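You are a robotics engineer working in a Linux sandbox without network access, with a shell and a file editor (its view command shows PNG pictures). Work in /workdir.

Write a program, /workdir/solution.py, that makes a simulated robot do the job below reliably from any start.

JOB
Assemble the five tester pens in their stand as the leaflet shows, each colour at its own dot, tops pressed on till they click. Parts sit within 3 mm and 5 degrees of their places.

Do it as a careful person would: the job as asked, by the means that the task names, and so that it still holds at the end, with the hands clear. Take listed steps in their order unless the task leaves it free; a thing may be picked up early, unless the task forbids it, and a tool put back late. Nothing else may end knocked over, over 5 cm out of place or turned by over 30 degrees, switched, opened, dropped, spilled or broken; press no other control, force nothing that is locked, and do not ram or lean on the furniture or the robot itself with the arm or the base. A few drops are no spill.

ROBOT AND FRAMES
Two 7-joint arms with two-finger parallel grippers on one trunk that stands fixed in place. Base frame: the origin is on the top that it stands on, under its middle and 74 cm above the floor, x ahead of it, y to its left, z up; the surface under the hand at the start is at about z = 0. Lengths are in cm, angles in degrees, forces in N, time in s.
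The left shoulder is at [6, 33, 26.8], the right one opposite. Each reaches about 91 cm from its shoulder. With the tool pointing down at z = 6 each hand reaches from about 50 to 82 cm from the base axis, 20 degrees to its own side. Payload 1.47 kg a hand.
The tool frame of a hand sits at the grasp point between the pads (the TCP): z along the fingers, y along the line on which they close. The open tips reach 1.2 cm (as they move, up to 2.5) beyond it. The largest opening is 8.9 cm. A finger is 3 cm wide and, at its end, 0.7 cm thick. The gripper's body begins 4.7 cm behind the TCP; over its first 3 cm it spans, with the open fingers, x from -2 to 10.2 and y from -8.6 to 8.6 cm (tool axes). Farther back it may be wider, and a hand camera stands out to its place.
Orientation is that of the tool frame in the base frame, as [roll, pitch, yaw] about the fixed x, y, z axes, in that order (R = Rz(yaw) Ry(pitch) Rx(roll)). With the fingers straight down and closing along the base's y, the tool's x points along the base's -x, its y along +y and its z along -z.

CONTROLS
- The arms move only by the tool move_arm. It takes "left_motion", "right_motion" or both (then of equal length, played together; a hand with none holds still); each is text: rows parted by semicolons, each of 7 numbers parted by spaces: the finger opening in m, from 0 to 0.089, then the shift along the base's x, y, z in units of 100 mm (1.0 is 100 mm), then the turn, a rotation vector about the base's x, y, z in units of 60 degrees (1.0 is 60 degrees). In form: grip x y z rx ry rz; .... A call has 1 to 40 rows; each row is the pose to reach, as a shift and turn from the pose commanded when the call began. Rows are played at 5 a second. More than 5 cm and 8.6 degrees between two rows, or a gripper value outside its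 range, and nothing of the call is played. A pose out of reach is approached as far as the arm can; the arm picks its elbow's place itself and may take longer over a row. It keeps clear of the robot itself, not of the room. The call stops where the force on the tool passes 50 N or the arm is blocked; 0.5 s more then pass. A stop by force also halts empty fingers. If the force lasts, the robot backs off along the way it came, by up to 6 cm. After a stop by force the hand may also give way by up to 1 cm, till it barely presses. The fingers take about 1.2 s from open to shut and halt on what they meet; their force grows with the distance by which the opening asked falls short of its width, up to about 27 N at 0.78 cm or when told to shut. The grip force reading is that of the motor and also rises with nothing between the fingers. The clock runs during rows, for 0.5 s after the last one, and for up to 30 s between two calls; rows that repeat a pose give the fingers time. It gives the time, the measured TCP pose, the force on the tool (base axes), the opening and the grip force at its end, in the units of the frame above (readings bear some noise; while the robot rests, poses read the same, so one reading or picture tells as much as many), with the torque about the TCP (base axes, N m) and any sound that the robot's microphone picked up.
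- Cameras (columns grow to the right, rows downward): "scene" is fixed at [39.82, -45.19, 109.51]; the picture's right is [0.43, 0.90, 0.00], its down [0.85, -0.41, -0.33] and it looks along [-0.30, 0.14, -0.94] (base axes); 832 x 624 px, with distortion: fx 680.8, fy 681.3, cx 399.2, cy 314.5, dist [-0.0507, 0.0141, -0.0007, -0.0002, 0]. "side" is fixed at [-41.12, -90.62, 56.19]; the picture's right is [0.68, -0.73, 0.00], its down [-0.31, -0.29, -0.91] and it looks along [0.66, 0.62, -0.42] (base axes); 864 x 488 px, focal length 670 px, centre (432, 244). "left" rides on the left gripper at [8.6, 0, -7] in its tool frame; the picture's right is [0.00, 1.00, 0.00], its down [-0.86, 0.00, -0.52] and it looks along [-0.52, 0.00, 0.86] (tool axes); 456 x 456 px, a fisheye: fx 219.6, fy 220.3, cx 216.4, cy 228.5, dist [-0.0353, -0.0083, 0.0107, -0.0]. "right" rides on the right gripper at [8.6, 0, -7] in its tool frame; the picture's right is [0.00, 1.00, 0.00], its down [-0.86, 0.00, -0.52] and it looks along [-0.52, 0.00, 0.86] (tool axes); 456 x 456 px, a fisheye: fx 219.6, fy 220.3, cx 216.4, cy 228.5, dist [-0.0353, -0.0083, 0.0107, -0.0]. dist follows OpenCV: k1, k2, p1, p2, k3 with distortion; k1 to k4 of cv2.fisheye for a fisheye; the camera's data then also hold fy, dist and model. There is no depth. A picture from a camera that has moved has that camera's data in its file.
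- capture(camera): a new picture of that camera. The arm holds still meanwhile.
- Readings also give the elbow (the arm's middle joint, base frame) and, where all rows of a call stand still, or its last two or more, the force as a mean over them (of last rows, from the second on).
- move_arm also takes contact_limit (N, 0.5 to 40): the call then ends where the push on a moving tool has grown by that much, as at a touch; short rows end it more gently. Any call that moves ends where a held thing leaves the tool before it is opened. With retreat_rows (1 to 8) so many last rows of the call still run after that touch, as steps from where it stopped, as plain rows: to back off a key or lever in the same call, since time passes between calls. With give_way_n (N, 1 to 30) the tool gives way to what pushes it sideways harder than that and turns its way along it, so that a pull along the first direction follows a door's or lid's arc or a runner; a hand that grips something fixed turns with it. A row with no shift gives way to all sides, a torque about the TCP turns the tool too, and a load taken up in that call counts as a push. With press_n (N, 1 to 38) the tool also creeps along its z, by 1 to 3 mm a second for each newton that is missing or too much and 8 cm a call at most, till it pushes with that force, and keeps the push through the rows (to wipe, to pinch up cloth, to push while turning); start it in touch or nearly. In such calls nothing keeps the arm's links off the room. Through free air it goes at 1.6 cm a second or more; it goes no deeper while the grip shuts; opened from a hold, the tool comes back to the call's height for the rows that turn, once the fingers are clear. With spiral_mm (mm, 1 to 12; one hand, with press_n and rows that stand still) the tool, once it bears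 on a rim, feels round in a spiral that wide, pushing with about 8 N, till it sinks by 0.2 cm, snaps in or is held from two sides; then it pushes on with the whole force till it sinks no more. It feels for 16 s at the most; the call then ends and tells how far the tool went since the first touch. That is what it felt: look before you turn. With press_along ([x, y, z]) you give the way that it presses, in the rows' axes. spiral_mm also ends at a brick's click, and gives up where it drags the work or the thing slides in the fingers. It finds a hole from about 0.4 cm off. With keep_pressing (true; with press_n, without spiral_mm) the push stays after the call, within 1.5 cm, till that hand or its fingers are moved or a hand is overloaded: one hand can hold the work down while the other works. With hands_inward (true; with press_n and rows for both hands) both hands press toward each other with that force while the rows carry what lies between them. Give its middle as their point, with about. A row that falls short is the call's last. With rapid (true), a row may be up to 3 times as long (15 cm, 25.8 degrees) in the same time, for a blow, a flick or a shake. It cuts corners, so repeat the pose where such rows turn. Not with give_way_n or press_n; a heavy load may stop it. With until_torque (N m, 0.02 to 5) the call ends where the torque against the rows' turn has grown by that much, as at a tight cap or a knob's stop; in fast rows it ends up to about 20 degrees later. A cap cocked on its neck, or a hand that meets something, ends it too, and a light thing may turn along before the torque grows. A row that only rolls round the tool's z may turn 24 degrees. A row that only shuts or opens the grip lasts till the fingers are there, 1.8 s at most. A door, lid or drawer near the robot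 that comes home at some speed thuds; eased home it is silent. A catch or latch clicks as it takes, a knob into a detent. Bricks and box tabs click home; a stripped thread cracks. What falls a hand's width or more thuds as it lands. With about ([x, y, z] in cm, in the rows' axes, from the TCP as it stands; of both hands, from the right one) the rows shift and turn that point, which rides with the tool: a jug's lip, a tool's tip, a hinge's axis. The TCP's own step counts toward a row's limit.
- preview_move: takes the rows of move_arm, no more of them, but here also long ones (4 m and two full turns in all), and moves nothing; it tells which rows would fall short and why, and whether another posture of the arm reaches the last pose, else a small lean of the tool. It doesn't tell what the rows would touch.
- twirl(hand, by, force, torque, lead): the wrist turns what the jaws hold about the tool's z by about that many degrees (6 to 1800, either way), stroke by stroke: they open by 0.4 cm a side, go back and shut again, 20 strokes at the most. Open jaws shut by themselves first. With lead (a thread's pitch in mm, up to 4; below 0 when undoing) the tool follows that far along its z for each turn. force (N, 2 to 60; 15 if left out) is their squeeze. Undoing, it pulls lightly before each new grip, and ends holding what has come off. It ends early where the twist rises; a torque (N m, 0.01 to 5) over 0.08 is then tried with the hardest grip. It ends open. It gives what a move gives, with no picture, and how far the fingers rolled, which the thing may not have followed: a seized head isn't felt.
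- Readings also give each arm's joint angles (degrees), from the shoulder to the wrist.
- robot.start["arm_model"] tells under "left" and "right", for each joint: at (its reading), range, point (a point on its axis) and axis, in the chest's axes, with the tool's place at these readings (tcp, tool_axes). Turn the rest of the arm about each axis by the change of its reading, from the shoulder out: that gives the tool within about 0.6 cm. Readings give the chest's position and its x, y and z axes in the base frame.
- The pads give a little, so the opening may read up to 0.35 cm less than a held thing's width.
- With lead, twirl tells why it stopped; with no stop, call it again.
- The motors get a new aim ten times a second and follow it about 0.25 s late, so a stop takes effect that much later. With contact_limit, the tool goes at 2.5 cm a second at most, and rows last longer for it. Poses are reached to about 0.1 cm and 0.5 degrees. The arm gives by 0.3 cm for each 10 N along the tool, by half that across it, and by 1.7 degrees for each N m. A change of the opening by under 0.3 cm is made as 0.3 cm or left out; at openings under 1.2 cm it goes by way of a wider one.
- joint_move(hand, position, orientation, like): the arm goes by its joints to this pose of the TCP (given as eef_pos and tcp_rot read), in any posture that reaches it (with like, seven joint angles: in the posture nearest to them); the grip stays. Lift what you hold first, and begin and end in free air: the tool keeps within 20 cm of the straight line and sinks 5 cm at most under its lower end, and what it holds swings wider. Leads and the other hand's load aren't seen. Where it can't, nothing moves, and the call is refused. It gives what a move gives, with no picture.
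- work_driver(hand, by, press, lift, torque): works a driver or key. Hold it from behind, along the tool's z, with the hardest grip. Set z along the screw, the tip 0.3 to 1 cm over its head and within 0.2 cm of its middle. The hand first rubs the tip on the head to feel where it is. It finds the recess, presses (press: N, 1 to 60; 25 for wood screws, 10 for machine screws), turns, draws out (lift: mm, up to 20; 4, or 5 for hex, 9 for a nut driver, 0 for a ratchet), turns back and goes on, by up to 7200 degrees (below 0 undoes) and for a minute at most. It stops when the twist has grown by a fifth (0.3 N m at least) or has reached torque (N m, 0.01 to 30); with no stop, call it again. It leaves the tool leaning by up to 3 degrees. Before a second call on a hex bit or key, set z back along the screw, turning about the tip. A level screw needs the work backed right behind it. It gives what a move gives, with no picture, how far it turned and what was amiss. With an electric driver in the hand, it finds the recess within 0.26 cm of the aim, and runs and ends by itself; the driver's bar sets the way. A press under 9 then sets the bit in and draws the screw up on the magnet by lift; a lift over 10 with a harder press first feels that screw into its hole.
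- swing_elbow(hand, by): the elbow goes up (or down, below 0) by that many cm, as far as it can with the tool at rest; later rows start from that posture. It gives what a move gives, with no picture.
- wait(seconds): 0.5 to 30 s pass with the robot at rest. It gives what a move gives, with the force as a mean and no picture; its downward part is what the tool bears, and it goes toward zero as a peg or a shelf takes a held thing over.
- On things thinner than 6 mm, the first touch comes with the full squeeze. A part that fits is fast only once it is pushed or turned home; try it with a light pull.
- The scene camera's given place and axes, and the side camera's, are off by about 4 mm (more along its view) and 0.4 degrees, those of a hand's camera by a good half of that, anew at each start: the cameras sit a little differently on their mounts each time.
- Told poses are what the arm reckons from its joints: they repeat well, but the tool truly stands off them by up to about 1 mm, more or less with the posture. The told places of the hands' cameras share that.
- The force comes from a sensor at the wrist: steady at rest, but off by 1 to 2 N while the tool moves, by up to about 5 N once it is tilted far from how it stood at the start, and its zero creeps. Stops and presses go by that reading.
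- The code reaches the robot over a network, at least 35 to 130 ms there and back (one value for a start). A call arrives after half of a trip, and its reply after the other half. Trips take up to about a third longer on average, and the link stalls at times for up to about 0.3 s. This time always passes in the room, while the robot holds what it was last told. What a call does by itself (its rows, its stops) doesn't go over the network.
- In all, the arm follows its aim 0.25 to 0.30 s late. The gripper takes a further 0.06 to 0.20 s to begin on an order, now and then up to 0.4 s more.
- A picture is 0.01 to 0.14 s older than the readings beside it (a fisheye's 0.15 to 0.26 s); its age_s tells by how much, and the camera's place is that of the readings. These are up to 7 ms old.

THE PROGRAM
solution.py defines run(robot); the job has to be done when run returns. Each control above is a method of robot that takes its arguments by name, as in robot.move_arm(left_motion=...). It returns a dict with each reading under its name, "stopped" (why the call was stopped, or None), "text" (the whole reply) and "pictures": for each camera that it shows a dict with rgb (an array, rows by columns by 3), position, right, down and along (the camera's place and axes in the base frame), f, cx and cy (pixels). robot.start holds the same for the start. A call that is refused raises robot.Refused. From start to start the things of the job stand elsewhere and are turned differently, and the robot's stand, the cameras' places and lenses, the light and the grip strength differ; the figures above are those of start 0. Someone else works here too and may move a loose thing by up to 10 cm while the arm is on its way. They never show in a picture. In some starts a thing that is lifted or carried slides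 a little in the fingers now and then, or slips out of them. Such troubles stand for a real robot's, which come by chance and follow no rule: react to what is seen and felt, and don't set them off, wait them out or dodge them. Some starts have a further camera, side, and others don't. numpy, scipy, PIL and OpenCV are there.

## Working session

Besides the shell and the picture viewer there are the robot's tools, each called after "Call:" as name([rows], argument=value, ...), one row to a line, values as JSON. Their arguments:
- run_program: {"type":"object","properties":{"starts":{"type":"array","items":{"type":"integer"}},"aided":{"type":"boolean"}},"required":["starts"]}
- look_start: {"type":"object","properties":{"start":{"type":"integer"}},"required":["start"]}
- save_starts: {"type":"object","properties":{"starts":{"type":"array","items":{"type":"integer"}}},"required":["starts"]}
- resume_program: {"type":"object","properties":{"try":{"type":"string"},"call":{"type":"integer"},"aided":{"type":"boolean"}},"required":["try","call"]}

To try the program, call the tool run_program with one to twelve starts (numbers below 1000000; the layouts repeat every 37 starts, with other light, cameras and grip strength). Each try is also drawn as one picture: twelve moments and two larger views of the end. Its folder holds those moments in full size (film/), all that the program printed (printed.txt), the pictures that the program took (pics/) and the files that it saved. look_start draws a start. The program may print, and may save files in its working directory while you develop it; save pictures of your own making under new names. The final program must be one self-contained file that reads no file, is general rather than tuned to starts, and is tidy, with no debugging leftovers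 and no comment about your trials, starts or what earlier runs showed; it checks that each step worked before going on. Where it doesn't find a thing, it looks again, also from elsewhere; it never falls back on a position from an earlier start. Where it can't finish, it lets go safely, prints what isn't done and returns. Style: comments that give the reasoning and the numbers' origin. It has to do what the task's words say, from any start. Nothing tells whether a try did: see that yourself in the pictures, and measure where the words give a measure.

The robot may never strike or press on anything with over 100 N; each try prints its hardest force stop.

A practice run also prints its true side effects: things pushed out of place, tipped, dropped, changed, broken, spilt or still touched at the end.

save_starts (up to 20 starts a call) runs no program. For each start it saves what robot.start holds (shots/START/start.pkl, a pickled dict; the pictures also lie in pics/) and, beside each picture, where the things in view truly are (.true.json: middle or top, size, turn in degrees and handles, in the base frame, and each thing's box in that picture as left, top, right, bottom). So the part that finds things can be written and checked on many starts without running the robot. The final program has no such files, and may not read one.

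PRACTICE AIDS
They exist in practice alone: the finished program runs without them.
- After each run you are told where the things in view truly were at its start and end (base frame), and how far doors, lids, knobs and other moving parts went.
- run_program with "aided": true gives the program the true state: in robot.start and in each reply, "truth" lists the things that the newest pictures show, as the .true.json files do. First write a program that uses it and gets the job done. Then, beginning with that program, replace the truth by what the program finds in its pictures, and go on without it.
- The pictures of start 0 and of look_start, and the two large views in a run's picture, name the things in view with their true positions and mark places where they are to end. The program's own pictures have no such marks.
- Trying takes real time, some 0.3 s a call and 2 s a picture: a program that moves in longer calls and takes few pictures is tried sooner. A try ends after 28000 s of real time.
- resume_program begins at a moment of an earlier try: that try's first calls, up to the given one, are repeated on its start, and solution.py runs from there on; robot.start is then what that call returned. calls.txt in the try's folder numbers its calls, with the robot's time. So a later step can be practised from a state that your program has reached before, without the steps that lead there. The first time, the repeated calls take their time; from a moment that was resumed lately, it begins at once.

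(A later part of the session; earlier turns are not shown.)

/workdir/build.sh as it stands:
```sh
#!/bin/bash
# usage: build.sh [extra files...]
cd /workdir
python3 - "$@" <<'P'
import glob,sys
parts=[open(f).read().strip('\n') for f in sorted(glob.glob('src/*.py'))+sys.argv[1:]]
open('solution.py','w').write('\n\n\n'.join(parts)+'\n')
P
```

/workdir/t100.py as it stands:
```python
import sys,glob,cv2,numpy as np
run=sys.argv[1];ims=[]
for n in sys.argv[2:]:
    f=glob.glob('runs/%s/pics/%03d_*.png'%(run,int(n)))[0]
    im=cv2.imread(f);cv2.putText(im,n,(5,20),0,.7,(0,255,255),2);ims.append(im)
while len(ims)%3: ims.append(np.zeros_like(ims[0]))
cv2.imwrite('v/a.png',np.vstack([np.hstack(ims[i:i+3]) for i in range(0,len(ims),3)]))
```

View /workdir/v/a.png

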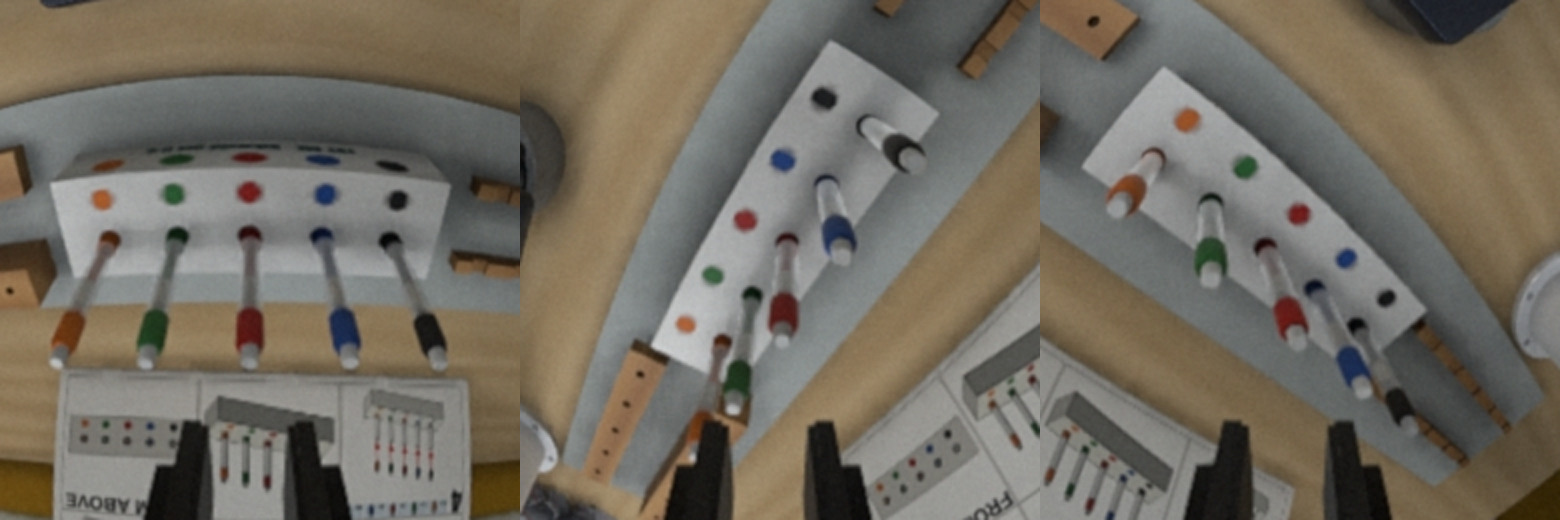

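View /workdir/runs/076_start609/film.png

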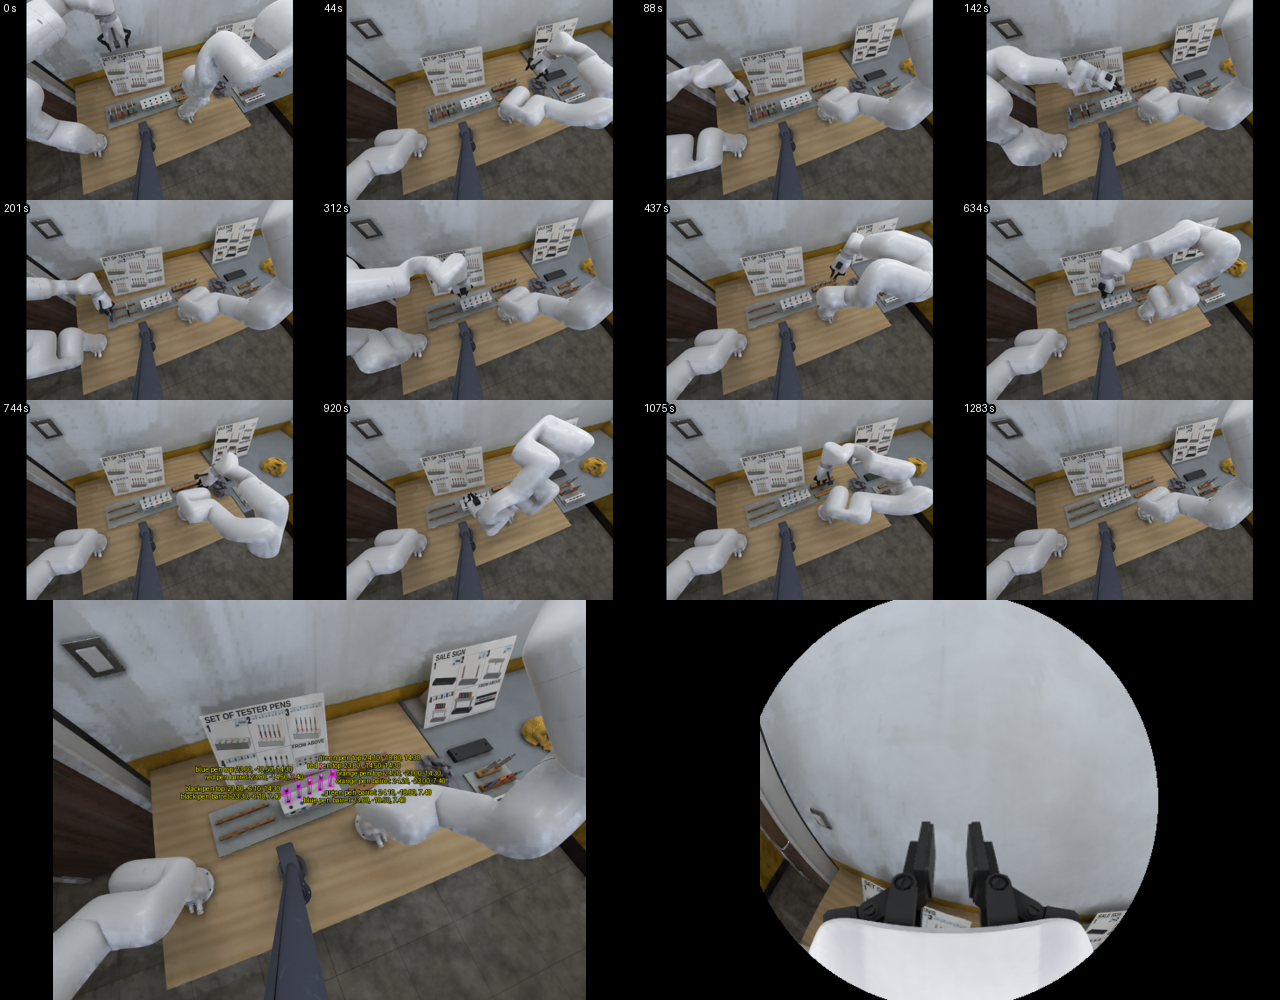

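Call:
run_program(starts=[612,613,614,615,616,617,618,619,620,621,622,623])

```text
start 612: the program ran to its end; ended at 888 s after 515 calls; force stops 0; side effects: none; picture: runs/077_start612/film.png
truly, at the start (base frame, cm): black pen barrel middle [26.9, 7.4, 2.7], turned -90.0 degrees; bare black refill middle [30.5, -36.4, 6.6], turned -90.0 degrees; blue pen barrel middle [26.9, 20.0, 2.7], turned -90.0 degrees; bare blue refill middle [30.5, -48.8, 6.6], turned -90.0 degrees; red pen barrel middle [26.9, 11.6, 2.7], turned -90.0 degrees; bare red refill middle [30.5, -40.4, 6.6], turned -90.0 degrees; green pen barrel middle [26.9, 3.2, 2.7], turned -90.0 degrees; bare green refill middle [30.5, -32.2, 6.6], turned -90.0 degrees; orange pen barrel middle [26.9, 15.8, 2.7], turned -90.0 degrees; bare orange refill middle [30.5, -44.7, 6.6], turned -90.0 degrees; black pen top middle [22.6, -40.5, 3.5], turned -90.0 degrees; blue pen top middle [26.1, -44.1, 1.5], turned 12.0 degrees; red pen top middle [27.1, -47.9, 1.5], turned 57.0 degrees; green pen top middle [22.6, -32.1, 3.5], turned -90.0 degrees; orange pen top middle [22.6, -36.3, 3.5], turned -90.0 degrees; blue letter tile middle [8.8, -83.9, 4.1], turned -90.0 degrees
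truly, at the end (base frame, cm): black pen barrel middle [26.6, -6.1, 7.4], turned -148.0 degrees; bare black refill middle [26.6, -6.1, 6.9], turned -63.0 degrees; blue pen barrel middle [26.5, -10.2, 7.4], turned -158.0 degrees; bare blue refill middle [26.5, -10.2, 6.9], turned -40.0 degrees; red pen barrel middle [26.5, -14.5, 7.4], turned -132.0 degrees; bare red refill middle [26.6, -14.5, 6.9], turned -54.0 degrees; green pen barrel middle [26.5, -18.7, 7.4], turned -157.0 degrees; bare green refill middle [26.5, -18.6, 6.9], turned -58.0 degrees; orange pen barrel middle [26.5, -22.9, 7.4], turned 113.0 degrees; bare orange refill middle [26.6, -22.9, 6.9], turned -33.0 degrees; black pen top middle [26.6, -6.1, 14.3], turned -88.0 degrees; blue pen top middle [26.5, -10.2, 14.3], turned -160.0 degrees; red pen top middle [26.5, -14.5, 14.3], turned 3.0 degrees; green pen top middle [26.5, -18.7, 14.3], turned -85.0 degrees; orange pen top middle [26.5, -22.9, 14.3], turned -77.0 degrees
All five pens are assembled.

start 613: the program ran to its end; ended at 1501 s after 886 calls; force stops 0; side effects: none; picture: runs/077_start613/film.png
truly, at the start (base frame, cm): black pen barrel middle [21.9, 17.4, 2.7], turned -90.0 degrees; bare black refill middle [25.5, -26.4, 6.6], turned -90.0 degrees; blue pen barrel middle [21.9, 30.0, 2.7], turned -90.0 degrees; bare blue refill middle [25.5, -38.8, 6.6], turned -90.0 degrees; red pen barrel middle [21.9, 21.6, 2.7], turned -90.0 degrees; bare red refill middle [25.5, -30.4, 6.6], turned -90.0 degrees; green pen barrel middle [21.9, 13.2, 2.7], turned -90.0 degrees; bare green refill middle [25.5, -22.2, 6.6], turned -90.0 degrees; orange pen barrel middle [21.9, 25.8, 2.7], turned -90.0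 degrees; bare orange refill middle [25.5, -34.7, 6.6], turned -90.0 degrees; black pen top middle [17.6, -30.5, 3.5], turned -90.0 degrees; blue pen top middle [22.2, -36.0, 1.5], turned -41.0 degrees; red pen top middle [18.6, -50.0, 0.6], turned -83.0 degrees; green pen top middle [14.2, -19.4, 1.5], turned -158.0 degrees; orange pen top middle [17.6, -26.3, 3.5], turned -90.0 degrees; tester pen leaflet middle [46.9, -1.3, 13.3], turned -85.0 degrees
truly, at the end (base frame, cm): black pen barrel middle [21.7, 4.0, 7.4], turned 157.0 degrees; bare black refill middle [21.7, 4.0, 6.9], turned -83.0 degrees; blue pen barrel middle [21.6, -0.4, 7.4], turned 112.0 degrees; bare blue refill middle [21.6, -0.4, 6.9], turned -56.0 degrees; red pen barrel middle [21.7, -4.5, 7.4], turned 112.0 degrees; bare red refill middle [31.3, -4.5, 1.2], turned -94.0 degrees; green pen barrel middle [21.6, -8.7, 7.4], turned 112.0 degrees; bare green refill middle [21.6, -8.7, 6.9], turned -93.0 degrees; orange pen barrel middle [21.5, -12.9, 7.4], turned 108.0 degrees; bare orange refill middle [21.5, -12.9, 6.9], turned -74.0 degrees; black pen top middle [21.7, 4.0, 14.3], turned -133.0 degrees; blue pen top middle [21.6, -0.4, 14.3], turned -49.0 degrees; red pen top middle [21.7, -4.5, 14.3], turned 95.0 degrees; green pen top middle [21.6, -8.7, 14.3], turned 97.0 degrees; orange pen top middle [21.5, -12.9, 14.3], turned -84.0 degrees
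Setback: the fingers missed the red top
Setback: the fingers met something on their way down
All five pens are assembled.

start 614: the program ran to its end; ended at 948 s after 564 calls; force stops 0; side effects: none; picture: runs/077_start614/film.png
truly, at the start (base frame, cm): black pen barrel middle [31.9, 27.4, 2.7], turned -90.0 degrees; bare black refill middle [35.5, -16.3, 6.6], turned -90.0 degrees; blue pen barrel middle [31.9, 40.0, 2.7], turned -90.0 degrees; bare blue refill middle [35.5, -28.8, 6.6], turned -90.0 degrees; red pen barrel middle [31.9, 31.6, 2.7], turned -90.0 degrees; bare red refill middle [35.5, -20.4, 6.6], turned -90.0 degrees; green pen barrel middle [31.9, 23.2, 2.7], turned -90.0 degrees; bare green refill middle [35.5, -12.1, 6.6], turned -90.0 degrees; orange pen barrel middle [31.9, 35.8, 2.7], turned -90.0 degrees; bare orange refill middle [35.5, -24.6, 6.6], turned -90.0 degrees; black pen top middle [24.9, -20.4, 1.5], turned -3.0 degrees; blue pen top middle [24.7, -26.1, 1.5], turned -24.0 degrees; red pen top middle [30.4, -30.7, 1.5], turned -30.0 degrees; green pen top middle [27.6, -12.1, 3.5], turned -90.0 degrees; orange pen top middle [27.6, -16.3, 3.5], turned -90.0 degrees; tester pen leaflet middle [53.7, 2.6, 13.3], turned -94.0 degrees
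truly, at the end (base frame, cm): black pen barrel middle [31.6, 14.0, 7.4], turned -93.0 degrees; bare black refill middle [31.5, 14.0, 6.9], turned -59.0 degrees; blue pen barrel middle [31.6, 9.6, 7.4], turned -113.0 degrees; bare blue refill middle [31.6, 9.7, 6.9], turned -31.0 degrees; red pen barrel middle [31.6, 5.4, 7.4], turned -113.0 degrees; bare red refill middle [31.6, 5.4, 6.9], turned -77.0 degrees; green pen barrel middle [31.5, 1.4, 7.4], turned -112.0 degrees; bare green refill middle [31.6, 1.3, 6.9], turned -82.0 degrees; orange pen barrel middle [31.6, -2.8, 7.4], turned -107.0 degrees; bare orange refill middle [31.6, -2.9, 6.9], turned -85.0 degrees; black pen top middle [31.6, 14.0, 14.3], turned 77.0 degrees; blue pen top middle [31.6, 9.6, 14.3], turned -138.0 degrees; red pen top middle [31.6, 5.4, 14.3], turned 156.0 degrees; green pen top middle [31.5, 1.4, 14.3], turned -45.0 degrees; orange pen top middle [31.6, -2.8, 14.3], turned -28.0 degrees
solution.py:427: UserWarning: Gimbal lock detected. Setting third angle to zero since it is not possible to uniquely determine all angles.
  if all(self.joint_step(q) for q in legs):
All five pens are assembled.

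start 615: the program ran to its end; ended at 1023 s after 589 calls; force stops 0; side effects: none; picture: runs/077_start615/film.png
truly, at the start (base frame, cm): black pen barrel middle [21.9, 27.4, 2.7], turned -90.0 degrees; bare black refill middle [25.5, -16.4, 6.6], turned -90.0 degrees; blue pen barrel middle [21.9, 40.0, 2.7], turned -90.0 degrees; bare blue refill middle [25.5, -28.8, 6.6], turned -90.0 degrees; red pen barrel middle [21.9, 31.6, 2.7], turned -90.0 degrees; bare red refill middle [25.5, -20.4, 6.6], turned -90.0 degrees; green pen barrel middle [21.9, 23.2, 2.7], turned -90.0 degrees; bare green refill middle [25.5, -12.2, 6.6], turned -90.0 degrees; orange pen barrel middle [21.9, 35.8, 2.7], turned -90.0 degrees; bare orange refill middle [25.5, -24.7, 6.6], turned -90.0 degrees; black pen top middle [20.7, -19.2, 1.5], turned 7.0 degrees; blue pen top middle [22.7, -24.5, 1.5], turned -23.0 degrees; red pen top middle [19.8, -31.8, 1.5], turned -94.0 degrees; green pen top middle [17.6, -12.1, 3.5], turned -90.0 degrees; orange pen top middle [17.6, -16.3, 3.5], turned -90.0 degrees; tester pen leaflet middle [46.5, 6.5, 13.3], turned -87.0 degrees
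truly, at the end (base frame, cm): black pen barrel middle [21.6, 13.8, 7.4], turned 108.0 degrees; bare black refill middle [21.7, 13.8, 6.9], turned -84.0 degrees; blue pen barrel middle [21.6, 9.7, 7.4], turned 119.0 degrees; bare blue refill middle [21.6, 9.7, 6.9], turned -95.0 degrees; red pen barrel middle [21.6, 5.5, 7.4], turned 120.0 degrees; bare red refill middle [21.6, 5.5, 6.9], turned -95.0 degrees; green pen barrel middle [21.6, 1.3, 7.4], turned 157.0 degrees; bare green refill middle [21.6, 1.3, 6.9], turned -97.0 degrees; orange pen barrel middle [21.6, -2.8, 7.4], turned 126.0 degrees; bare orange refill middle [21.6, -2.9, 6.9], turned -69.0 degrees; black pen top middle [21.6, 13.8, 14.3], turned 63.0 degrees; blue pen top middle [21.6, 9.7, 14.3], turned 136.0 degrees; red pen top middle [21.6, 5.5, 14.3], turned 57.0 degrees; green pen top middle [21.6, 1.3, 14.3], turned 124.0 degrees; orange pen top middle [21.6, -2.9, 14.3], turned 135.0 degrees
All five pens are assembled.

start 616: the program ran to its end; ended at 1456 s after 948 calls; force stops 0; side effects: pen top red on the floor; picture: runs/077_start616/film.png
truly, at the start (base frame, cm): black pen barrel middle [21.9, 27.4, 2.7], turned -90.0 degrees; bare black refill middle [25.5, -16.3, 6.6], turned -90.0 degrees; blue pen barrel middle [21.9, 40.0, 2.7], turned -90.0 degrees; bare blue refill middle [25.5, -28.8, 6.6], turned -90.0 degrees; red pen barrel middle [21.9, 31.6, 2.7], turned -90.0 degrees; bare red refill middle [25.5, -20.4, 6.6], turned -90.0 degrees; green pen barrel middle [21.9, 23.2, 2.7], turned -90.0 degrees; bare green refill middle [25.5, -12.1, 6.6], turned -90.0 degrees; orange pen barrel middle [21.9, 35.8, 2.7], turned -90.0 degrees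; bare orange refill middle [25.5, -24.6, 6.6], turned -90.0 degrees; black pen top middle [20.2, -20.6, 1.5], turned -22.0 degrees; blue pen top middle [22.8, -26.2, 1.5], turned -57.0 degrees; red pen top middle [21.7, -30.0, 1.5], turned 171.0 degrees; green pen top middle [17.6, -12.1, 3.5], turned -90.0 degrees; orange pen top middle [17.6, -16.3, 3.5], turned -90.0 degrees; tester pen leaflet middle [45.9, 6.4, 13.3], turned -84.0 degrees
truly, at the end (base frame, cm): black pen barrel middle [21.6, 13.9, 7.4], turned 112.0 degrees; bare black refill middle [21.5, 13.9, 6.9], turned -64.0 degrees; blue pen barrel middle [21.7, 9.7, 7.4], turned 119.0 degrees; bare blue refill middle [21.7, 9.6, 6.9], turned -73.0 degrees; red pen barrel middle [21.6, 5.4, 7.4], turned 113.0 degrees; bare red refill middle [21.6, 5.4, 6.9], turned -76.0 degrees; green pen barrel middle [21.7, 1.3, 7.4], turned 118.0 degrees; bare green refill middle [21.7, 1.3, 6.9], turned -78.0 degrees; orange pen barrel middle [21.6, -2.9, 7.4], turned 130.0 degrees; bare orange refill middle [21.6, -2.9, 6.9], turned -81.0 degrees; black pen top middle [21.6, 13.9, 14.3], turned 18.0 degrees; blue pen top middle [21.7, 9.7, 14.3], turned 137.0 degrees; red pen top middle [-39.9, 113.0, -73.4], turned 50.0 degrees; green pen top middle [21.7, 1.3, 14.3], turned -91.0 degrees; orange pen top middle [21.6, -2.9, 14.3], turned -150.0 degrees
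Setback: the left arm was stopped on its way
Setback: the red top slipped from the fingers
Setback: the red top is not to be seen
Setback: the red top is not to be seen
Setback: the red top is not to be seen
Not known to sit right: red top

start 617: the program ran to its end; ended at 1234 s after 746 calls; force stops 0; side effects: none; picture: runs/077_start617/film.png
truly, at the start (base frame, cm): black pen barrel middle [21.9, 2.4, 2.7], turned -90.0 degrees; bare black refill middle [25.5, -41.3, 6.6], turned -90.0 degrees; blue pen barrel middle [21.9, 15.0, 2.7], turned -90.0 degrees; bare blue refill middle [25.5, -53.8, 6.6], turned -90.0 degrees; red pen barrel middle [21.9, 6.6, 2.7], turned -90.0 degrees; bare red refill middle [25.5, -45.4, 6.6], turned -90.0 degrees; green pen barrel middle [21.9, -1.8, 2.7], turned -90.0 degrees; bare green refill middle [25.5, -37.1, 6.6], turned -90.0 degrees; orange pen barrel middle [21.9, 10.8, 2.7], turned -90.0 degrees; bare orange refill middle [25.5, -49.6, 6.6], turned -90.0 degrees; black pen top middle [23.0, -48.0, 1.5], turned 31.0 degrees; blue pen top middle [17.6, -49.7, 3.5], turned -90.0 degrees; red pen top middle [22.5, -51.5, 1.5], turned 123.0 degrees; green pen top middle [17.6, -37.1, 3.5], turned -90.0 degrees; orange pen top middle [21.2, -43.0, 1.5], turned 42.0 degrees; tester pen leaflet middle [47.1, -23.5, 13.3], turned -95.0 degrees
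truly, at the end (base frame, cm): black pen barrel middle [21.6, -11.2, 7.4], turned 167.0 degrees; bare black refill middle [21.5, -11.2, 6.9], turned -26.0 degrees; blue pen barrel middle [21.6, -15.3, 7.4], turned 113.0 degrees; bare blue refill middle [21.7, -15.3, 6.9], turned -123.0 degrees; red pen barrel middle [21.6, -19.5, 7.4], turned 158.0 degrees; bare red refill middle [21.6, -19.5, 6.9], turned -56.0 degrees; green pen barrel middle [21.6, -23.7, 7.4], turned 113.0 degrees; bare green refill middle [21.6, -23.7, 6.9], turned -26.0 degrees; orange pen barrel middle [21.6, -28.0, 7.4], turned 112.0 degrees; bare orange refill middle [21.6, -28.0, 6.9], turned -33.0 degrees; black pen top middle [21.6, -11.2, 14.3], turned 20.0 degrees; blue pen top middle [21.6, -15.3, 14.3], turned -51.0 degrees; red pen top middle [21.6, -19.5, 14.3], turned 174.0 degrees; green pen top middle [21.6, -23.7, 14.3], turned -92.0 degrees; orange pen top middle [21.6, -28.0, 14.3], turned 6.0 degrees
Setback: the right arm was stopped on its way
Setback: the orange top slipped from the fingers
All five pens are assembled.

start 618: the program ran to its end; ended at 1334 s after 939 calls; force stops 0; side effects: pen top orange on the floor; picture: runs/077_start618/film.png
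truly, at the start (base frame, cm): black pen barrel middle [26.9, 7.4, 2.7], turned -90.0 degrees; bare black refill middle [30.5, -36.4, 6.6], turned -90.0 degrees; blue pen barrel middle [26.9, 20.0, 2.7], turned -90.0 degrees; bare blue refill middle [30.5, -48.8, 6.6], turned -90.0 degrees; red pen barrel middle [26.9, 11.6, 2.7], turned -90.0 degrees; bare red refill middle [30.5, -40.4, 6.6], turned -90.0 degrees; green pen barrel middle [26.9, 3.2, 2.7], turned -90.0 degrees; bare green refill middle [30.5, -32.2, 6.6], turned -90.0 degrees; orange pen barrel middle [26.9, 15.8, 2.7], turned -90.0 degrees; bare orange refill middle [30.5, -44.7, 6.6], turned -90.0 degrees; black pen top middle [22.6, -40.5, 3.5], turned -90.0 degrees; blue pen top middle [22.6, -44.7, 3.5], turned -90.0 degrees; red pen top middle [32.0, -56.4, 0.6], turned 105.0 degrees; green pen top middle [22.6, -32.1, 3.5], turned -90.0 degrees; orange pen top middle [26.8, -37.6, 1.5], turned 153.0 degrees; tester pen leaflet middle [51.0, -4.8, 13.3], turned -95.0 degrees
truly, at the end (base frame, cm): black pen barrel middle [26.5, -6.1, 7.4], turned -158.0 degrees; bare black refill middle [26.6, -6.2, 6.9], turned 167.0 degrees; blue pen barrel middle [26.6, -10.3, 7.4], turned -154.0 degrees; bare blue refill middle [26.6, -10.4, 6.9], turned -32.0 degrees; red pen barrel middle [26.5, -14.5, 7.4], turned -110.0 degrees; bare red refill middle [26.5, -14.5, 6.9], turned -52.0 degrees; green pen barrel middle [26.6, -18.6, 7.4], turned -151.0 degrees; bare green refill middle [26.6, -18.6, 6.9], turned -50.0 degrees; orange pen barrel middle [26.5, -22.8, 7.4], turned -146.0 degrees; bare orange refill middle [26.5, -22.9, 6.9], turned -45.0 degrees; black pen top middle [26.5, -6.1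, 14.3], turned -156.0 degrees; blue pen top middle [26.6, -10.3, 14.3], turned 170.0 degrees; red pen top middle [26.5, -14.5, 14.3], turned 78.0 degrees; green pen top middle [26.6, -18.6, 14.3], turned -49.0 degrees; orange pen top middle [-83.5, 145.5, -73.4], turned -126.0 degrees
Setback: the left arm did not arrive
Setback: the right arm was stopped on its way
Setback: the orange top slipped from the fingers
Setback: the orange top is not to be seen
Setback: the orange top is not to be seen
Setback: the orange top is not to be seen
Not known to sit right: orange top

start 619: the program ran to its end; ended at 913 s after 519 calls; force stops 0; side effects: none; picture: runs/077_start619/film.png
truly, at the start (base frame, cm): black pen barrel middle [26.9, 2.4, 2.7], turned -90.0 degrees; bare black refill middle [30.5, -41.4, 6.6], turned -90.0 degrees; blue pen barrel middle [26.9, 15.0, 2.7], turned -90.0 degrees; bare blue refill middle [30.5, -53.8, 6.6], turned -90.0 degrees; red pen barrel middle [26.9, 6.6, 2.7], turned -90.0 degrees; bare red refill middle [30.5, -45.4, 6.6], turned -90.0 degrees; green pen barrel middle [26.9, -1.8, 2.7], turned -90.0 degrees; bare green refill middle [30.5, -37.2, 6.6], turned -90.0 degrees; orange pen barrel middle [26.9, 10.8, 2.7], turned -90.0 degrees; bare orange refill middle [30.5, -49.7, 6.6], turned -90.0 degrees; black pen top middle [25.3, -45.7, 1.5], turned 13.0 degrees; blue pen top middle [22.6, -49.7, 3.5], turned -90.0 degrees; red pen top middle [19.2, -61.1, 0.6], turned -69.0 degrees; green pen top middle [22.6, -37.1, 3.5], turned -90.0 degrees; orange pen top middle [22.6, -41.3, 3.5], turned -90.0 degrees; blue letter tile middle [8.8, -88.9, 4.1], turned -90.0 degrees
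truly, at the end (base frame, cm): black pen barrel middle [26.6, -11.1, 7.4], turned -157.0 degrees; bare black refill middle [26.6, -11.1, 6.9], turned -56.0 degrees; blue pen barrel middle [26.6, -15.3, 7.4], turned -113.0 degrees; bare blue refill middle [26.6, -15.3, 6.9], turned -34.0 degrees; red pen barrel middle [26.5, -19.6, 7.4], turned -112.0 degrees; bare red refill middle [26.5, -19.6, 6.9], turned -17.0 degrees; green pen barrel middle [26.6, -23.6, 7.4], turned -112.0 degrees; bare green refill middle [26.6, -23.6, 6.9], turned -63.0 degrees; orange pen barrel middle [26.5, -27.9, 7.4], turned -157.0 degrees; bare orange refill middle [26.5, -27.9, 6.9], turned 68.0 degrees; black pen top middle [26.6, -11.1, 14.3], turned -173.0 degrees; blue pen top middle [26.6, -15.3, 14.3], turned -96.0 degrees; red pen top middle [26.5, -19.6, 14.3], turned -19.0 degrees; green pen top middle [26.6, -23.6, 14.3], turned -71.0 degrees; orange pen top middle [26.5, -27.9, 14.3], turned -68.0 degrees
All five pens are assembled.

start 620: the program ran to its end; ended at 1322 s after 745 calls; force stops 0; side effects: none; picture: runs/077_start620/film.png
truly, at the start (base frame, cm): black pen barrel middle [21.9, 17.4, 2.7], turned -90.0 degrees; bare black refill middle [25.5, -26.4, 6.6], turned -90.0 degrees; blue pen barrel middle [21.9, 30.0, 2.7], turned -90.0 degrees; bare blue refill middle [25.5, -38.8, 6.6], turned -90.0 degrees; red pen barrel middle [21.9, 21.6, 2.7], turned -90.0 degrees; bare red refill middle [25.5, -30.4, 6.6], turned -90.0 degrees; green pen barrel middle [21.9, 13.2, 2.7], turned -90.0 degrees; bare green refill middle [25.5, -22.2, 6.6], turned -90.0 degrees; orange pen barrel middle [21.9, 25.8, 2.7], turned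 -90.0 degrees; bare orange refill middle [25.5, -34.7, 6.6], turned -90.0 degrees; black pen top middle [17.6, -30.5, 3.5], turned -90.0 degrees; blue pen top middle [21.2, -32.1, 1.5], turned -5.0 degrees; red pen top middle [20.8, -35.3, 1.5], turned 15.0 degrees; green pen top middle [14.7, -23.1, 1.5], turned -31.0 degrees; orange pen top middle [17.6, -26.3, 3.5], turned -90.0 degrees; tester pen leaflet middle [44.3, -2.4, 13.3], turned -96.0 degrees
truly, at the end (base frame, cm): black pen barrel middle [21.5, 7.0, 7.4], turned 126.0 degrees; bare black refill middle [21.5, 7.1, 6.9], turned -64.0 degrees; blue pen barrel middle [21.5, 2.8, 7.4], turned 158.0 degrees; bare blue refill middle [21.6, 2.7, 6.9], turned -34.0 degrees; red pen barrel middle [21.6, -1.4, 7.4], turned 113.0 degrees; green pen barrel middle [21.6, -5.7, 7.4], turned 124.0 degrees; orange pen barrel middle [21.6, -9.8, 7.4], turned 114.0 degrees; bare orange refill middle [21.6, -9.8, 6.9], turned -33.0 degrees; black pen top middle [21.5, 7.0, 14.3], turned -138.0 degrees; blue pen top middle [21.5, 2.8, 14.3], turned 48.0 degrees; red pen top middle [21.6, -1.4, 14.3], turned 54.0 degrees; green pen top middle [21.6, -5.7, 14.3], turned 36.0 degrees; orange pen top middle [21.6, -9.8, 14.3], turned -86.0 degrees
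All five pens are assembled.

start 621: the program ran to its end; ended at 1000 s after 605 calls; force stops 0; side effects: none; picture: runs/077_start621/film.png
truly, at the start (base frame, cm): black pen barrel middle [31.9, 27.4, 2.7], turned -90.0 degrees; bare black refill middle [35.5, -16.3, 6.6], turned -90.0 degrees; blue pen barrel middle [31.9, 40.0, 2.7], turned -90.0 degrees; bare blue refill middle [35.5, -28.8, 6.6], turned -90.0 degrees; red pen barrel middle [31.9, 31.6, 2.7], turned -90.0 degrees; bare red refill middle [35.5, -20.4, 6.6], turned -90.0 degrees; green pen barrel middle [31.9, 23.2, 2.7], turned -90.0 degrees; bare green refill middle [35.5, -12.1, 6.6], turned -90.0 degrees; orange pen barrel middle [31.9, 35.8, 2.7], turned -90.0 degrees; bare orange refill middle [35.5, -24.6, 6.6], turned -90.0 degrees; black pen top middle [31.2, -18.1, 1.5], turned -41.0 degrees; blue pen top middle [25.0, -25.7, 1.5], turned -3.0 degrees; red pen top middle [24.3, -29.4, 1.5], turned -38.0 degrees; green pen top middle [27.6, -12.1, 3.5], turned -90.0 degrees; orange pen top middle [24.9, -13.7, 1.5], turned 2.0 degrees; tester pen leaflet middle [53.5, 10.8, 13.3], turned -87.0 degrees
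truly, at the end (base frame, cm): black pen barrel middle [31.7, 13.9, 7.4], turned -66.0 degrees; bare black refill middle [31.6, 13.9, 6.9], turned -68.0 degrees; blue pen barrel middle [31.6, 9.7, 7.4], turned -109.0 degrees; bare blue refill middle [31.6, 9.7, 6.9], turned -15.0 degrees; red pen barrel middle [31.7, 5.5, 7.4], turned -112.0 degrees; bare red refill middle [31.7, 5.5, 6.9], turned -69.0 degrees; green pen barrel middle [31.6, 1.4, 7.4], turned -68.0 degrees; bare green refill middle [31.6, 1.4, 6.9], turned -79.0 degrees; orange pen barrel middle [31.6, -2.8, 7.4], turned -101.0 degrees; bare orange refill middle [31.6, -2.8, 6.9], turned -24.0 degrees; black pen top middle [31.6, 13.9, 14.3], turned 98.0 degrees; blue pen top middle [31.6, 9.7, 14.3], turned -142.0 degrees; red pen top middle [31.7, 5.5, 14.3], turned -144.0 degrees; green pen top middle [31.6, 1.4, 14.3], turned -51.0 degrees; orange pen top middle [31.6, -2.8, 14.3], turned -161.0 degrees
All five pens are assembled.

start 622: the program ran to its end; ended at 1040 s after 601 calls; force stops 0; side effects: none; picture: runs/077_start622/film.png
truly, at the start (base frame, cm): black pen barrel middle [26.9, 7.4, 2.7], turned -90.0 degrees; bare black refill middle [30.5, -36.4, 6.6], turned -90.0 degrees; blue pen barrel middle [26.9, 20.0, 2.7], turned -90.0 degrees; bare blue refill middle [30.5, -48.8, 6.6], turned -90.0 degrees; red pen barrel middle [26.9, 11.6, 2.7], turned -90.0 degrees; bare red refill middle [30.5, -40.4, 6.6], turned -90.0 degrees; green pen barrel middle [26.9, 3.2, 2.7], turned -90.0 degrees; bare green refill middle [30.5, -32.2, 6.6], turned -90.0 degrees; orange pen barrel middle [26.9, 15.8, 2.7], turned -90.0 degrees; bare orange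 refill middle [30.5, -44.7, 6.6], turned -90.0 degrees; black pen top middle [27.7, -41.9, 1.5], turned -22.0 degrees; blue pen top middle [28.0, -45.1, 1.5], turned -14.0 degrees; red pen top middle [25.3, -52.3, 1.5], turned 72.0 degrees; green pen top middle [22.6, -32.1, 3.5], turned -90.0 degrees; orange pen top middle [19.9, -36.7, 1.5], turned -11.0 degrees; tester pen leaflet middle [48.8, -5.3, 13.3], turned -88.0 degrees
truly, at the end (base frame, cm): black pen barrel middle [26.6, -6.0, 7.4], turned -143.0 degrees; bare black refill middle [26.5, -6.0, 6.9], turned -46.0 degrees; blue pen barrel middle [26.6, -10.3, 7.4], turned -159.0 degrees; bare blue refill middle [26.6, -10.3, 6.9], turned -36.0 degrees; red pen barrel middle [26.6, -14.4, 7.4], turned -113.0 degrees; bare red refill middle [26.6, -14.4, 6.9], turned -62.0 degrees; green pen barrel middle [26.6, -18.6, 7.4], turned -129.0 degrees; bare green refill middle [26.6, -18.6, 6.9], turned -65.0 degrees; orange pen barrel middle [26.6, -22.8, 7.4], turned -112.0 degrees; bare orange refill middle [26.6, -22.9, 6.9], turned -32.0 degrees; black pen top middle [26.6, -6.0, 14.3], turned 78.0 degrees; blue pen top middle [26.6, -10.3, 14.3], turned 98.0 degrees; red pen top middle [26.6, -14.4, 14.3], turned 91.0 degrees; green pen top middle [26.6, -18.6, 14.3], turned -66.0 degrees; orange pen top middle [26.6, -22.8, 14.3], turned 146.0 degrees
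All five pens are assembled.

start 623: the program ran to its end; ended at 878 s after 534 calls; force stops 0; side effects: none; picture: runs/077_start623/film.png
truly, at the start (base frame, cm): black pen barrel middle [21.9, 27.4, 2.7], turned -90.0 degrees; bare black refill middle [25.5, -16.3, 6.6], turned -90.0 degrees; blue pen barrel middle [21.9, 40.0, 2.7], turned -90.0 degrees; bare blue refill middle [25.5, -28.8, 6.6], turned -90.0 degrees; red pen barrel middle [21.9, 31.6, 2.7], turned -90.0 degrees; bare red refill middle [25.5, -20.4, 6.6], turned -90.0 degrees; green pen barrel middle [21.9, 23.2, 2.7], turned -90.0 degrees; bare green refill middle [25.5, -12.1, 6.6], turned -90.0 degrees; orange pen barrel middle [21.9, 35.8, 2.7], turned -90.0 degrees; bare orange refill middle [25.5, -24.6, 6.6], turned -90.0 degrees; black pen top middle [17.6, -20.5, 3.5], turned -90.0 degrees; blue pen top middle [22.0, -22.3, 1.5], turned 48.0 degrees; red pen top middle [24.9, -32.2, 1.5], turned 78.0 degrees; green pen top middle [17.6, -12.1, 3.5], turned -90.0 degrees; orange pen top middle [17.6, -16.3, 3.5], turned -90.0 degrees; tester pen leaflet middle [45.6, 3.5, 13.3], turned -90.0 degrees
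truly, at the end (base frame, cm): black pen barrel middle [21.6, 13.9, 7.4], turned 123.0 degrees; bare black refill middle [21.6, 13.9, 6.9], turned -90.0 degrees; blue pen barrel middle [21.6, 9.7, 7.4], turned 131.0 degrees; bare blue refill middle [21.7, 9.7, 6.9], turned -79.0 degrees; red pen barrel middle [21.6, 5.6, 7.4], turned 121.0 degrees; bare red refill middle [21.6, 5.6, 6.9], turned -79.0 degrees; green pen barrel middle [21.6, 1.3, 7.4], turned 115.0 degrees; bare green refill middle [21.6, 1.3, 6.9], turned -76.0 degrees; orange pen barrel middle [21.7, -3.0, 7.4], turned 114.0 degrees; bare orange refill middle [21.7, -3.0, 6.9], turned -72.0 degrees; black pen top middle [21.6, 13.9, 14.3], turned -84.0 degrees; blue pen top middle [21.6, 9.7, 14.3], turned 135.0 degrees; red pen top middle [21.6, 5.6, 14.3], turned -161.0 degrees; green pen top middle [21.6, 1.3, 14.3], turned -78.0 degrees; orange pen top middle [21.7, -3.0, 14.3], turned -79.0 degrees
All five pens are assembled.
```

```bash
cd /workdir && head -c 1500 runs/077_start613/calls.txt; echo; wc runs/077_start613/calls.txt; ls runs/077_start613/pics | grep png | sort -n | tr '\n' ' '; cat t101.py
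```

```text
1 1.6 s move_arm
2 3.4 s joint_move
3 5.1 s joint_move
4 6.8 s joint_move
5 9.0 s joint_move
6 11.2 s joint_move
7 12.3 s wait
8 12.3 s capture
9 13.9 s joint_move
10 14.9 s wait
11 14.9 s capture
12 19.1 s joint_move
13 20.2 s wait
14 20.2 s capture
15 21.9 s joint_move
16 22.9 s wait
17 22.9 s capture
18 25.2 s joint_move
19 27.4 s joint_move
20 28.4 s wait
21 28.5 s capture
22 30.2 s joint_move
23 31.9 s joint_move
24 32.9 s wait
25 33.0 s capture
26 36.7 s joint_move
27 38.9 s joint_move
28 41.1 s joint_move
29 42.1 s wait
30 42.1 s capture
31 43.5 s joint_move
32 44.5 s wait
33 44.5 s capture
34 45.7 s joint_move
35 46.7 s wait
36 46.8 s capture
37 49.7 s joint_move
38 51.8 s joint_move
39 53.2 s joint_move
40 55.4 s joint_move
41 56.4 s wait
42 56.5 s capture
43 58.8 s joint_move
44 60.2 s joint_move
45 61.2 s wait
46 61.2 s capture
47 62.9 s joint_move
48 64.2 s joint_move
49 65.6 s joint_move
50 66.6 s wait
51 66.7 s capture
52 68.9 s joint_move
53 71.2 s joint_move
54 73.4 s joint_move
55 74.5 s wait
56 74.5 s capture
57 77.9 s joint_move
58 78.9 s wait
59 79.0 s capture
60 80.1 s joint_move
61 81.1 s wait
62 81.2 s capture
63 93.0 s move_arm
64 95.4 s joint_move
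65 98.4 s joint_move
66 101.1 s joint_move
67 103.8 s joint_move
68 104.9 s wait
69 104.9 s capture
70 108.9 s move_arm
71 109.9 s move_arm
72 111.8 s move_arm
73 113.6 s move_arm
74 115.2 s move_arm
75 118.0 s joint_move
76 119.0 s joint_move
77 120.5 s joint_move
78 121.6 s wait
79 121.6 s capture
80 124.2
  886  3544 18828 runs/077_start613/calls.txt
000_left.png 000_right.png 000_scene.png 000_side.png 010_right.png 013_right.png 017_right.png 020_right.png 025_right.png 030_right.png 037_right.png 040_right.png 043_right.png 051_left.png 056_left.png 062_left.png 068_left.png 072_left.png 075_left.png 085_right.png 097_right.png 110_right.png 121_right.png 134_right.png 146_right.png 158_right.png 170_right.png 182_right.png 192_right.png 203_right.png 206_right.png 209_right.png 297_right.png 308_right.png 317_right.png 325_right.png 336_right.png 344_right.png 412_right.png 423_right.png 432_right.png 439_right.png 450_right.png 457_right.png 461_right.png 470_left.png 478_left.png 482_left.png 503_right.png 513_right.png 518_right.png 535_right.png 538_right.png 542_right.png 554_right.png 571_right.png 579_right.png 582_right.png 585_right.png 591_right.png 595_right.png 600_right.png 606_right.png 609_right.png 612_right.png 618_right.png 625_left.png 643_left.png 654_left.png 663_left.png 667_left.png 685_left.png 693_left.png 697_left.png 700_left.png 704_left.png 714_left.png 738_left.png 742_left.png 746_left.png 754_left.png 763_left.png 766_left.png 786_left.png 799_right.png 819_right.png 823_right.png 834_right.png 839_right.png 853_right.png 873_right.png 876_right.png 880_right.png 886_right.png 899_right.png 904_right.png 915_right.png 918_right.png 921_right.png 940_right.png 943_right.png 947_right.png import json,glob,numpy as np,sys
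run,a,b=sys.argv[1],int(sys.argv[2]),int(sys.argv[3])
fs=sorted(glob.glob('/workdir/runs/%s/pics/*.json'%run),key=lambda f:int(f.split('/')[-1].split('_')[0]))
for f in fs:
    n=int(f.split('/')[-1].split('_')[0])
    if a<=n<=b:
        d=json.load(open(f)); print(f.split('/')[-1][:-5],np.round(d['position'],0),end=' | ')
```

```bash
cd /workdir && sed -n 270,420p runs/077_start613/calls.txt | awk '{printf "%s:%s%s ", $1,$2,substr($4,1,1)}'; python3 t100.py 077_start613 308 325 336 344 412 423
```

```text
270:439.1m 271:440.4m 272:442.4m 273:443.5j 274:444.5w 275:444.6c 276:447.8m 277:448.8m 278:450.8m 279:452.5m 280:454.1m 281:456.1j 282:457.1w 283:457.2c 284:460.6m 285:461.5m 286:462.5m 287:467.9m 288:469.4m 289:470.8m 290:472.8m 291:474.2j 292:475.2w 293:475.3c 294:478.5m 295:480.5m 296:482.5m 297:484.0m 298:486.2j 299:487.4j 300:488.4w 301:488.4c 302:491.0m 303:492.0m 304:497.0m 305:498.9m 306:499.9m 307:500.9m 308:501.8m 309:505.9m 310:507.7m 311:508.6m 312:513.7m 313:515.6m 314:516.6m 315:521.6m 316:523.6m 317:524.5m 318:525.5m 319:530.5m 320:532.5m 321:533.5m 322:538.5m 323:540.4m 324:541.4m 325:542.4m 326:543.3m 327:548.3m 328:550.3m 329:551.2m 330:554.8m 331:556.4m 332:557.5m 333:562.6m 334:564.5m 335:565.5m 336:570.5m 337:572.5m 338:573.4m 339:578.5m 340:580.5m 341:581.5m 342:586.5m 343:588.5m 344:589.4m 345:593.9m 346:595.7m 347:596.6m 348:597.6m 349:602.7m 350:604.7m 351:605.6m 352:610.7m 353:612.6m 354:613.6m 355:616.9m 356:618.5m 357:619.7m 358:625.0m 359:626.6m 360:628.0m 361:630.1m 362:631.6j 363:632.7w 364:632.7c 365:636.0m 366:636.9m 367:637.9m 368:638.9m 369:640.9m 370:642.6m 371:644.2m 372:646.6j 373:647.7w 374:647.7c 375:651.1m 376:652.1m 377:657.4m 378:659.0m 379:660.4m 380:662.7m 381:664.0j 382:665.0w 383:665.0c 384:668.3m 385:670.3m 386:672.0m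 387:673.8m 388:676.1j 389:677.2w 390:677.2c 391:680.6m 392:681.6m 393:687.0m 394:688.7m 395:690.1m 396:692.6j 397:695.0j 398:697.5j 399:698.5w 400:698.6c 401:700.6j 402:701.5j 403:702.3j 404:703.7j 405:704.9j 406:705.9w 407:706.0c 408:707.5j 409:708.7j 410:709.8w 411:709.8c 412:713.7m 413:716.1j 414:717.9j 415:719.7j 416:721.3j 417:723.6j 418:724.7w 419:724.7c 420:728.8m 
```

View /workdir/v/a.png

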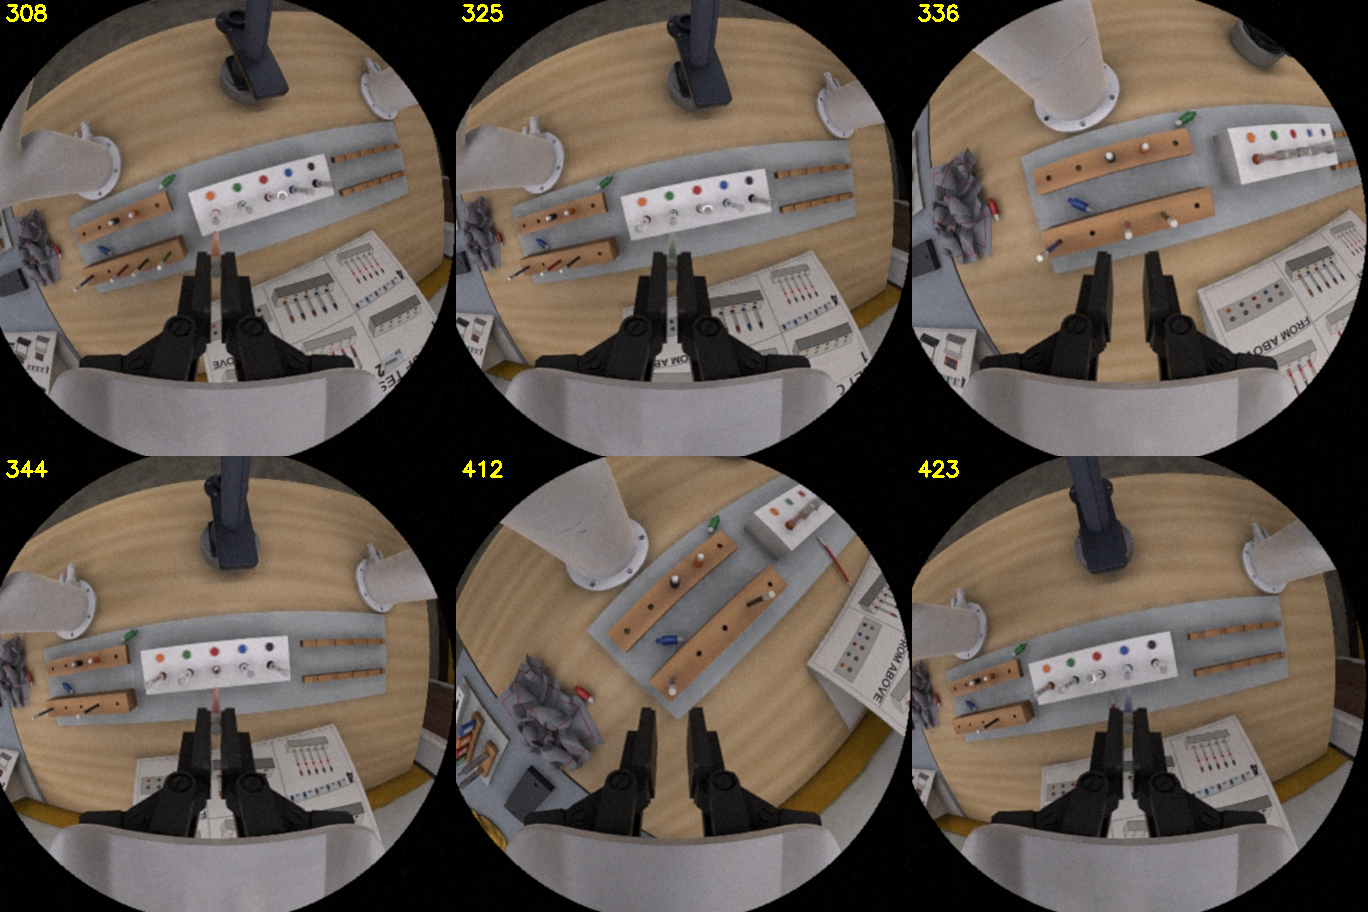

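```bash
cd /workdir && ./build.sh dbg.py
```

```text
(no output)
```

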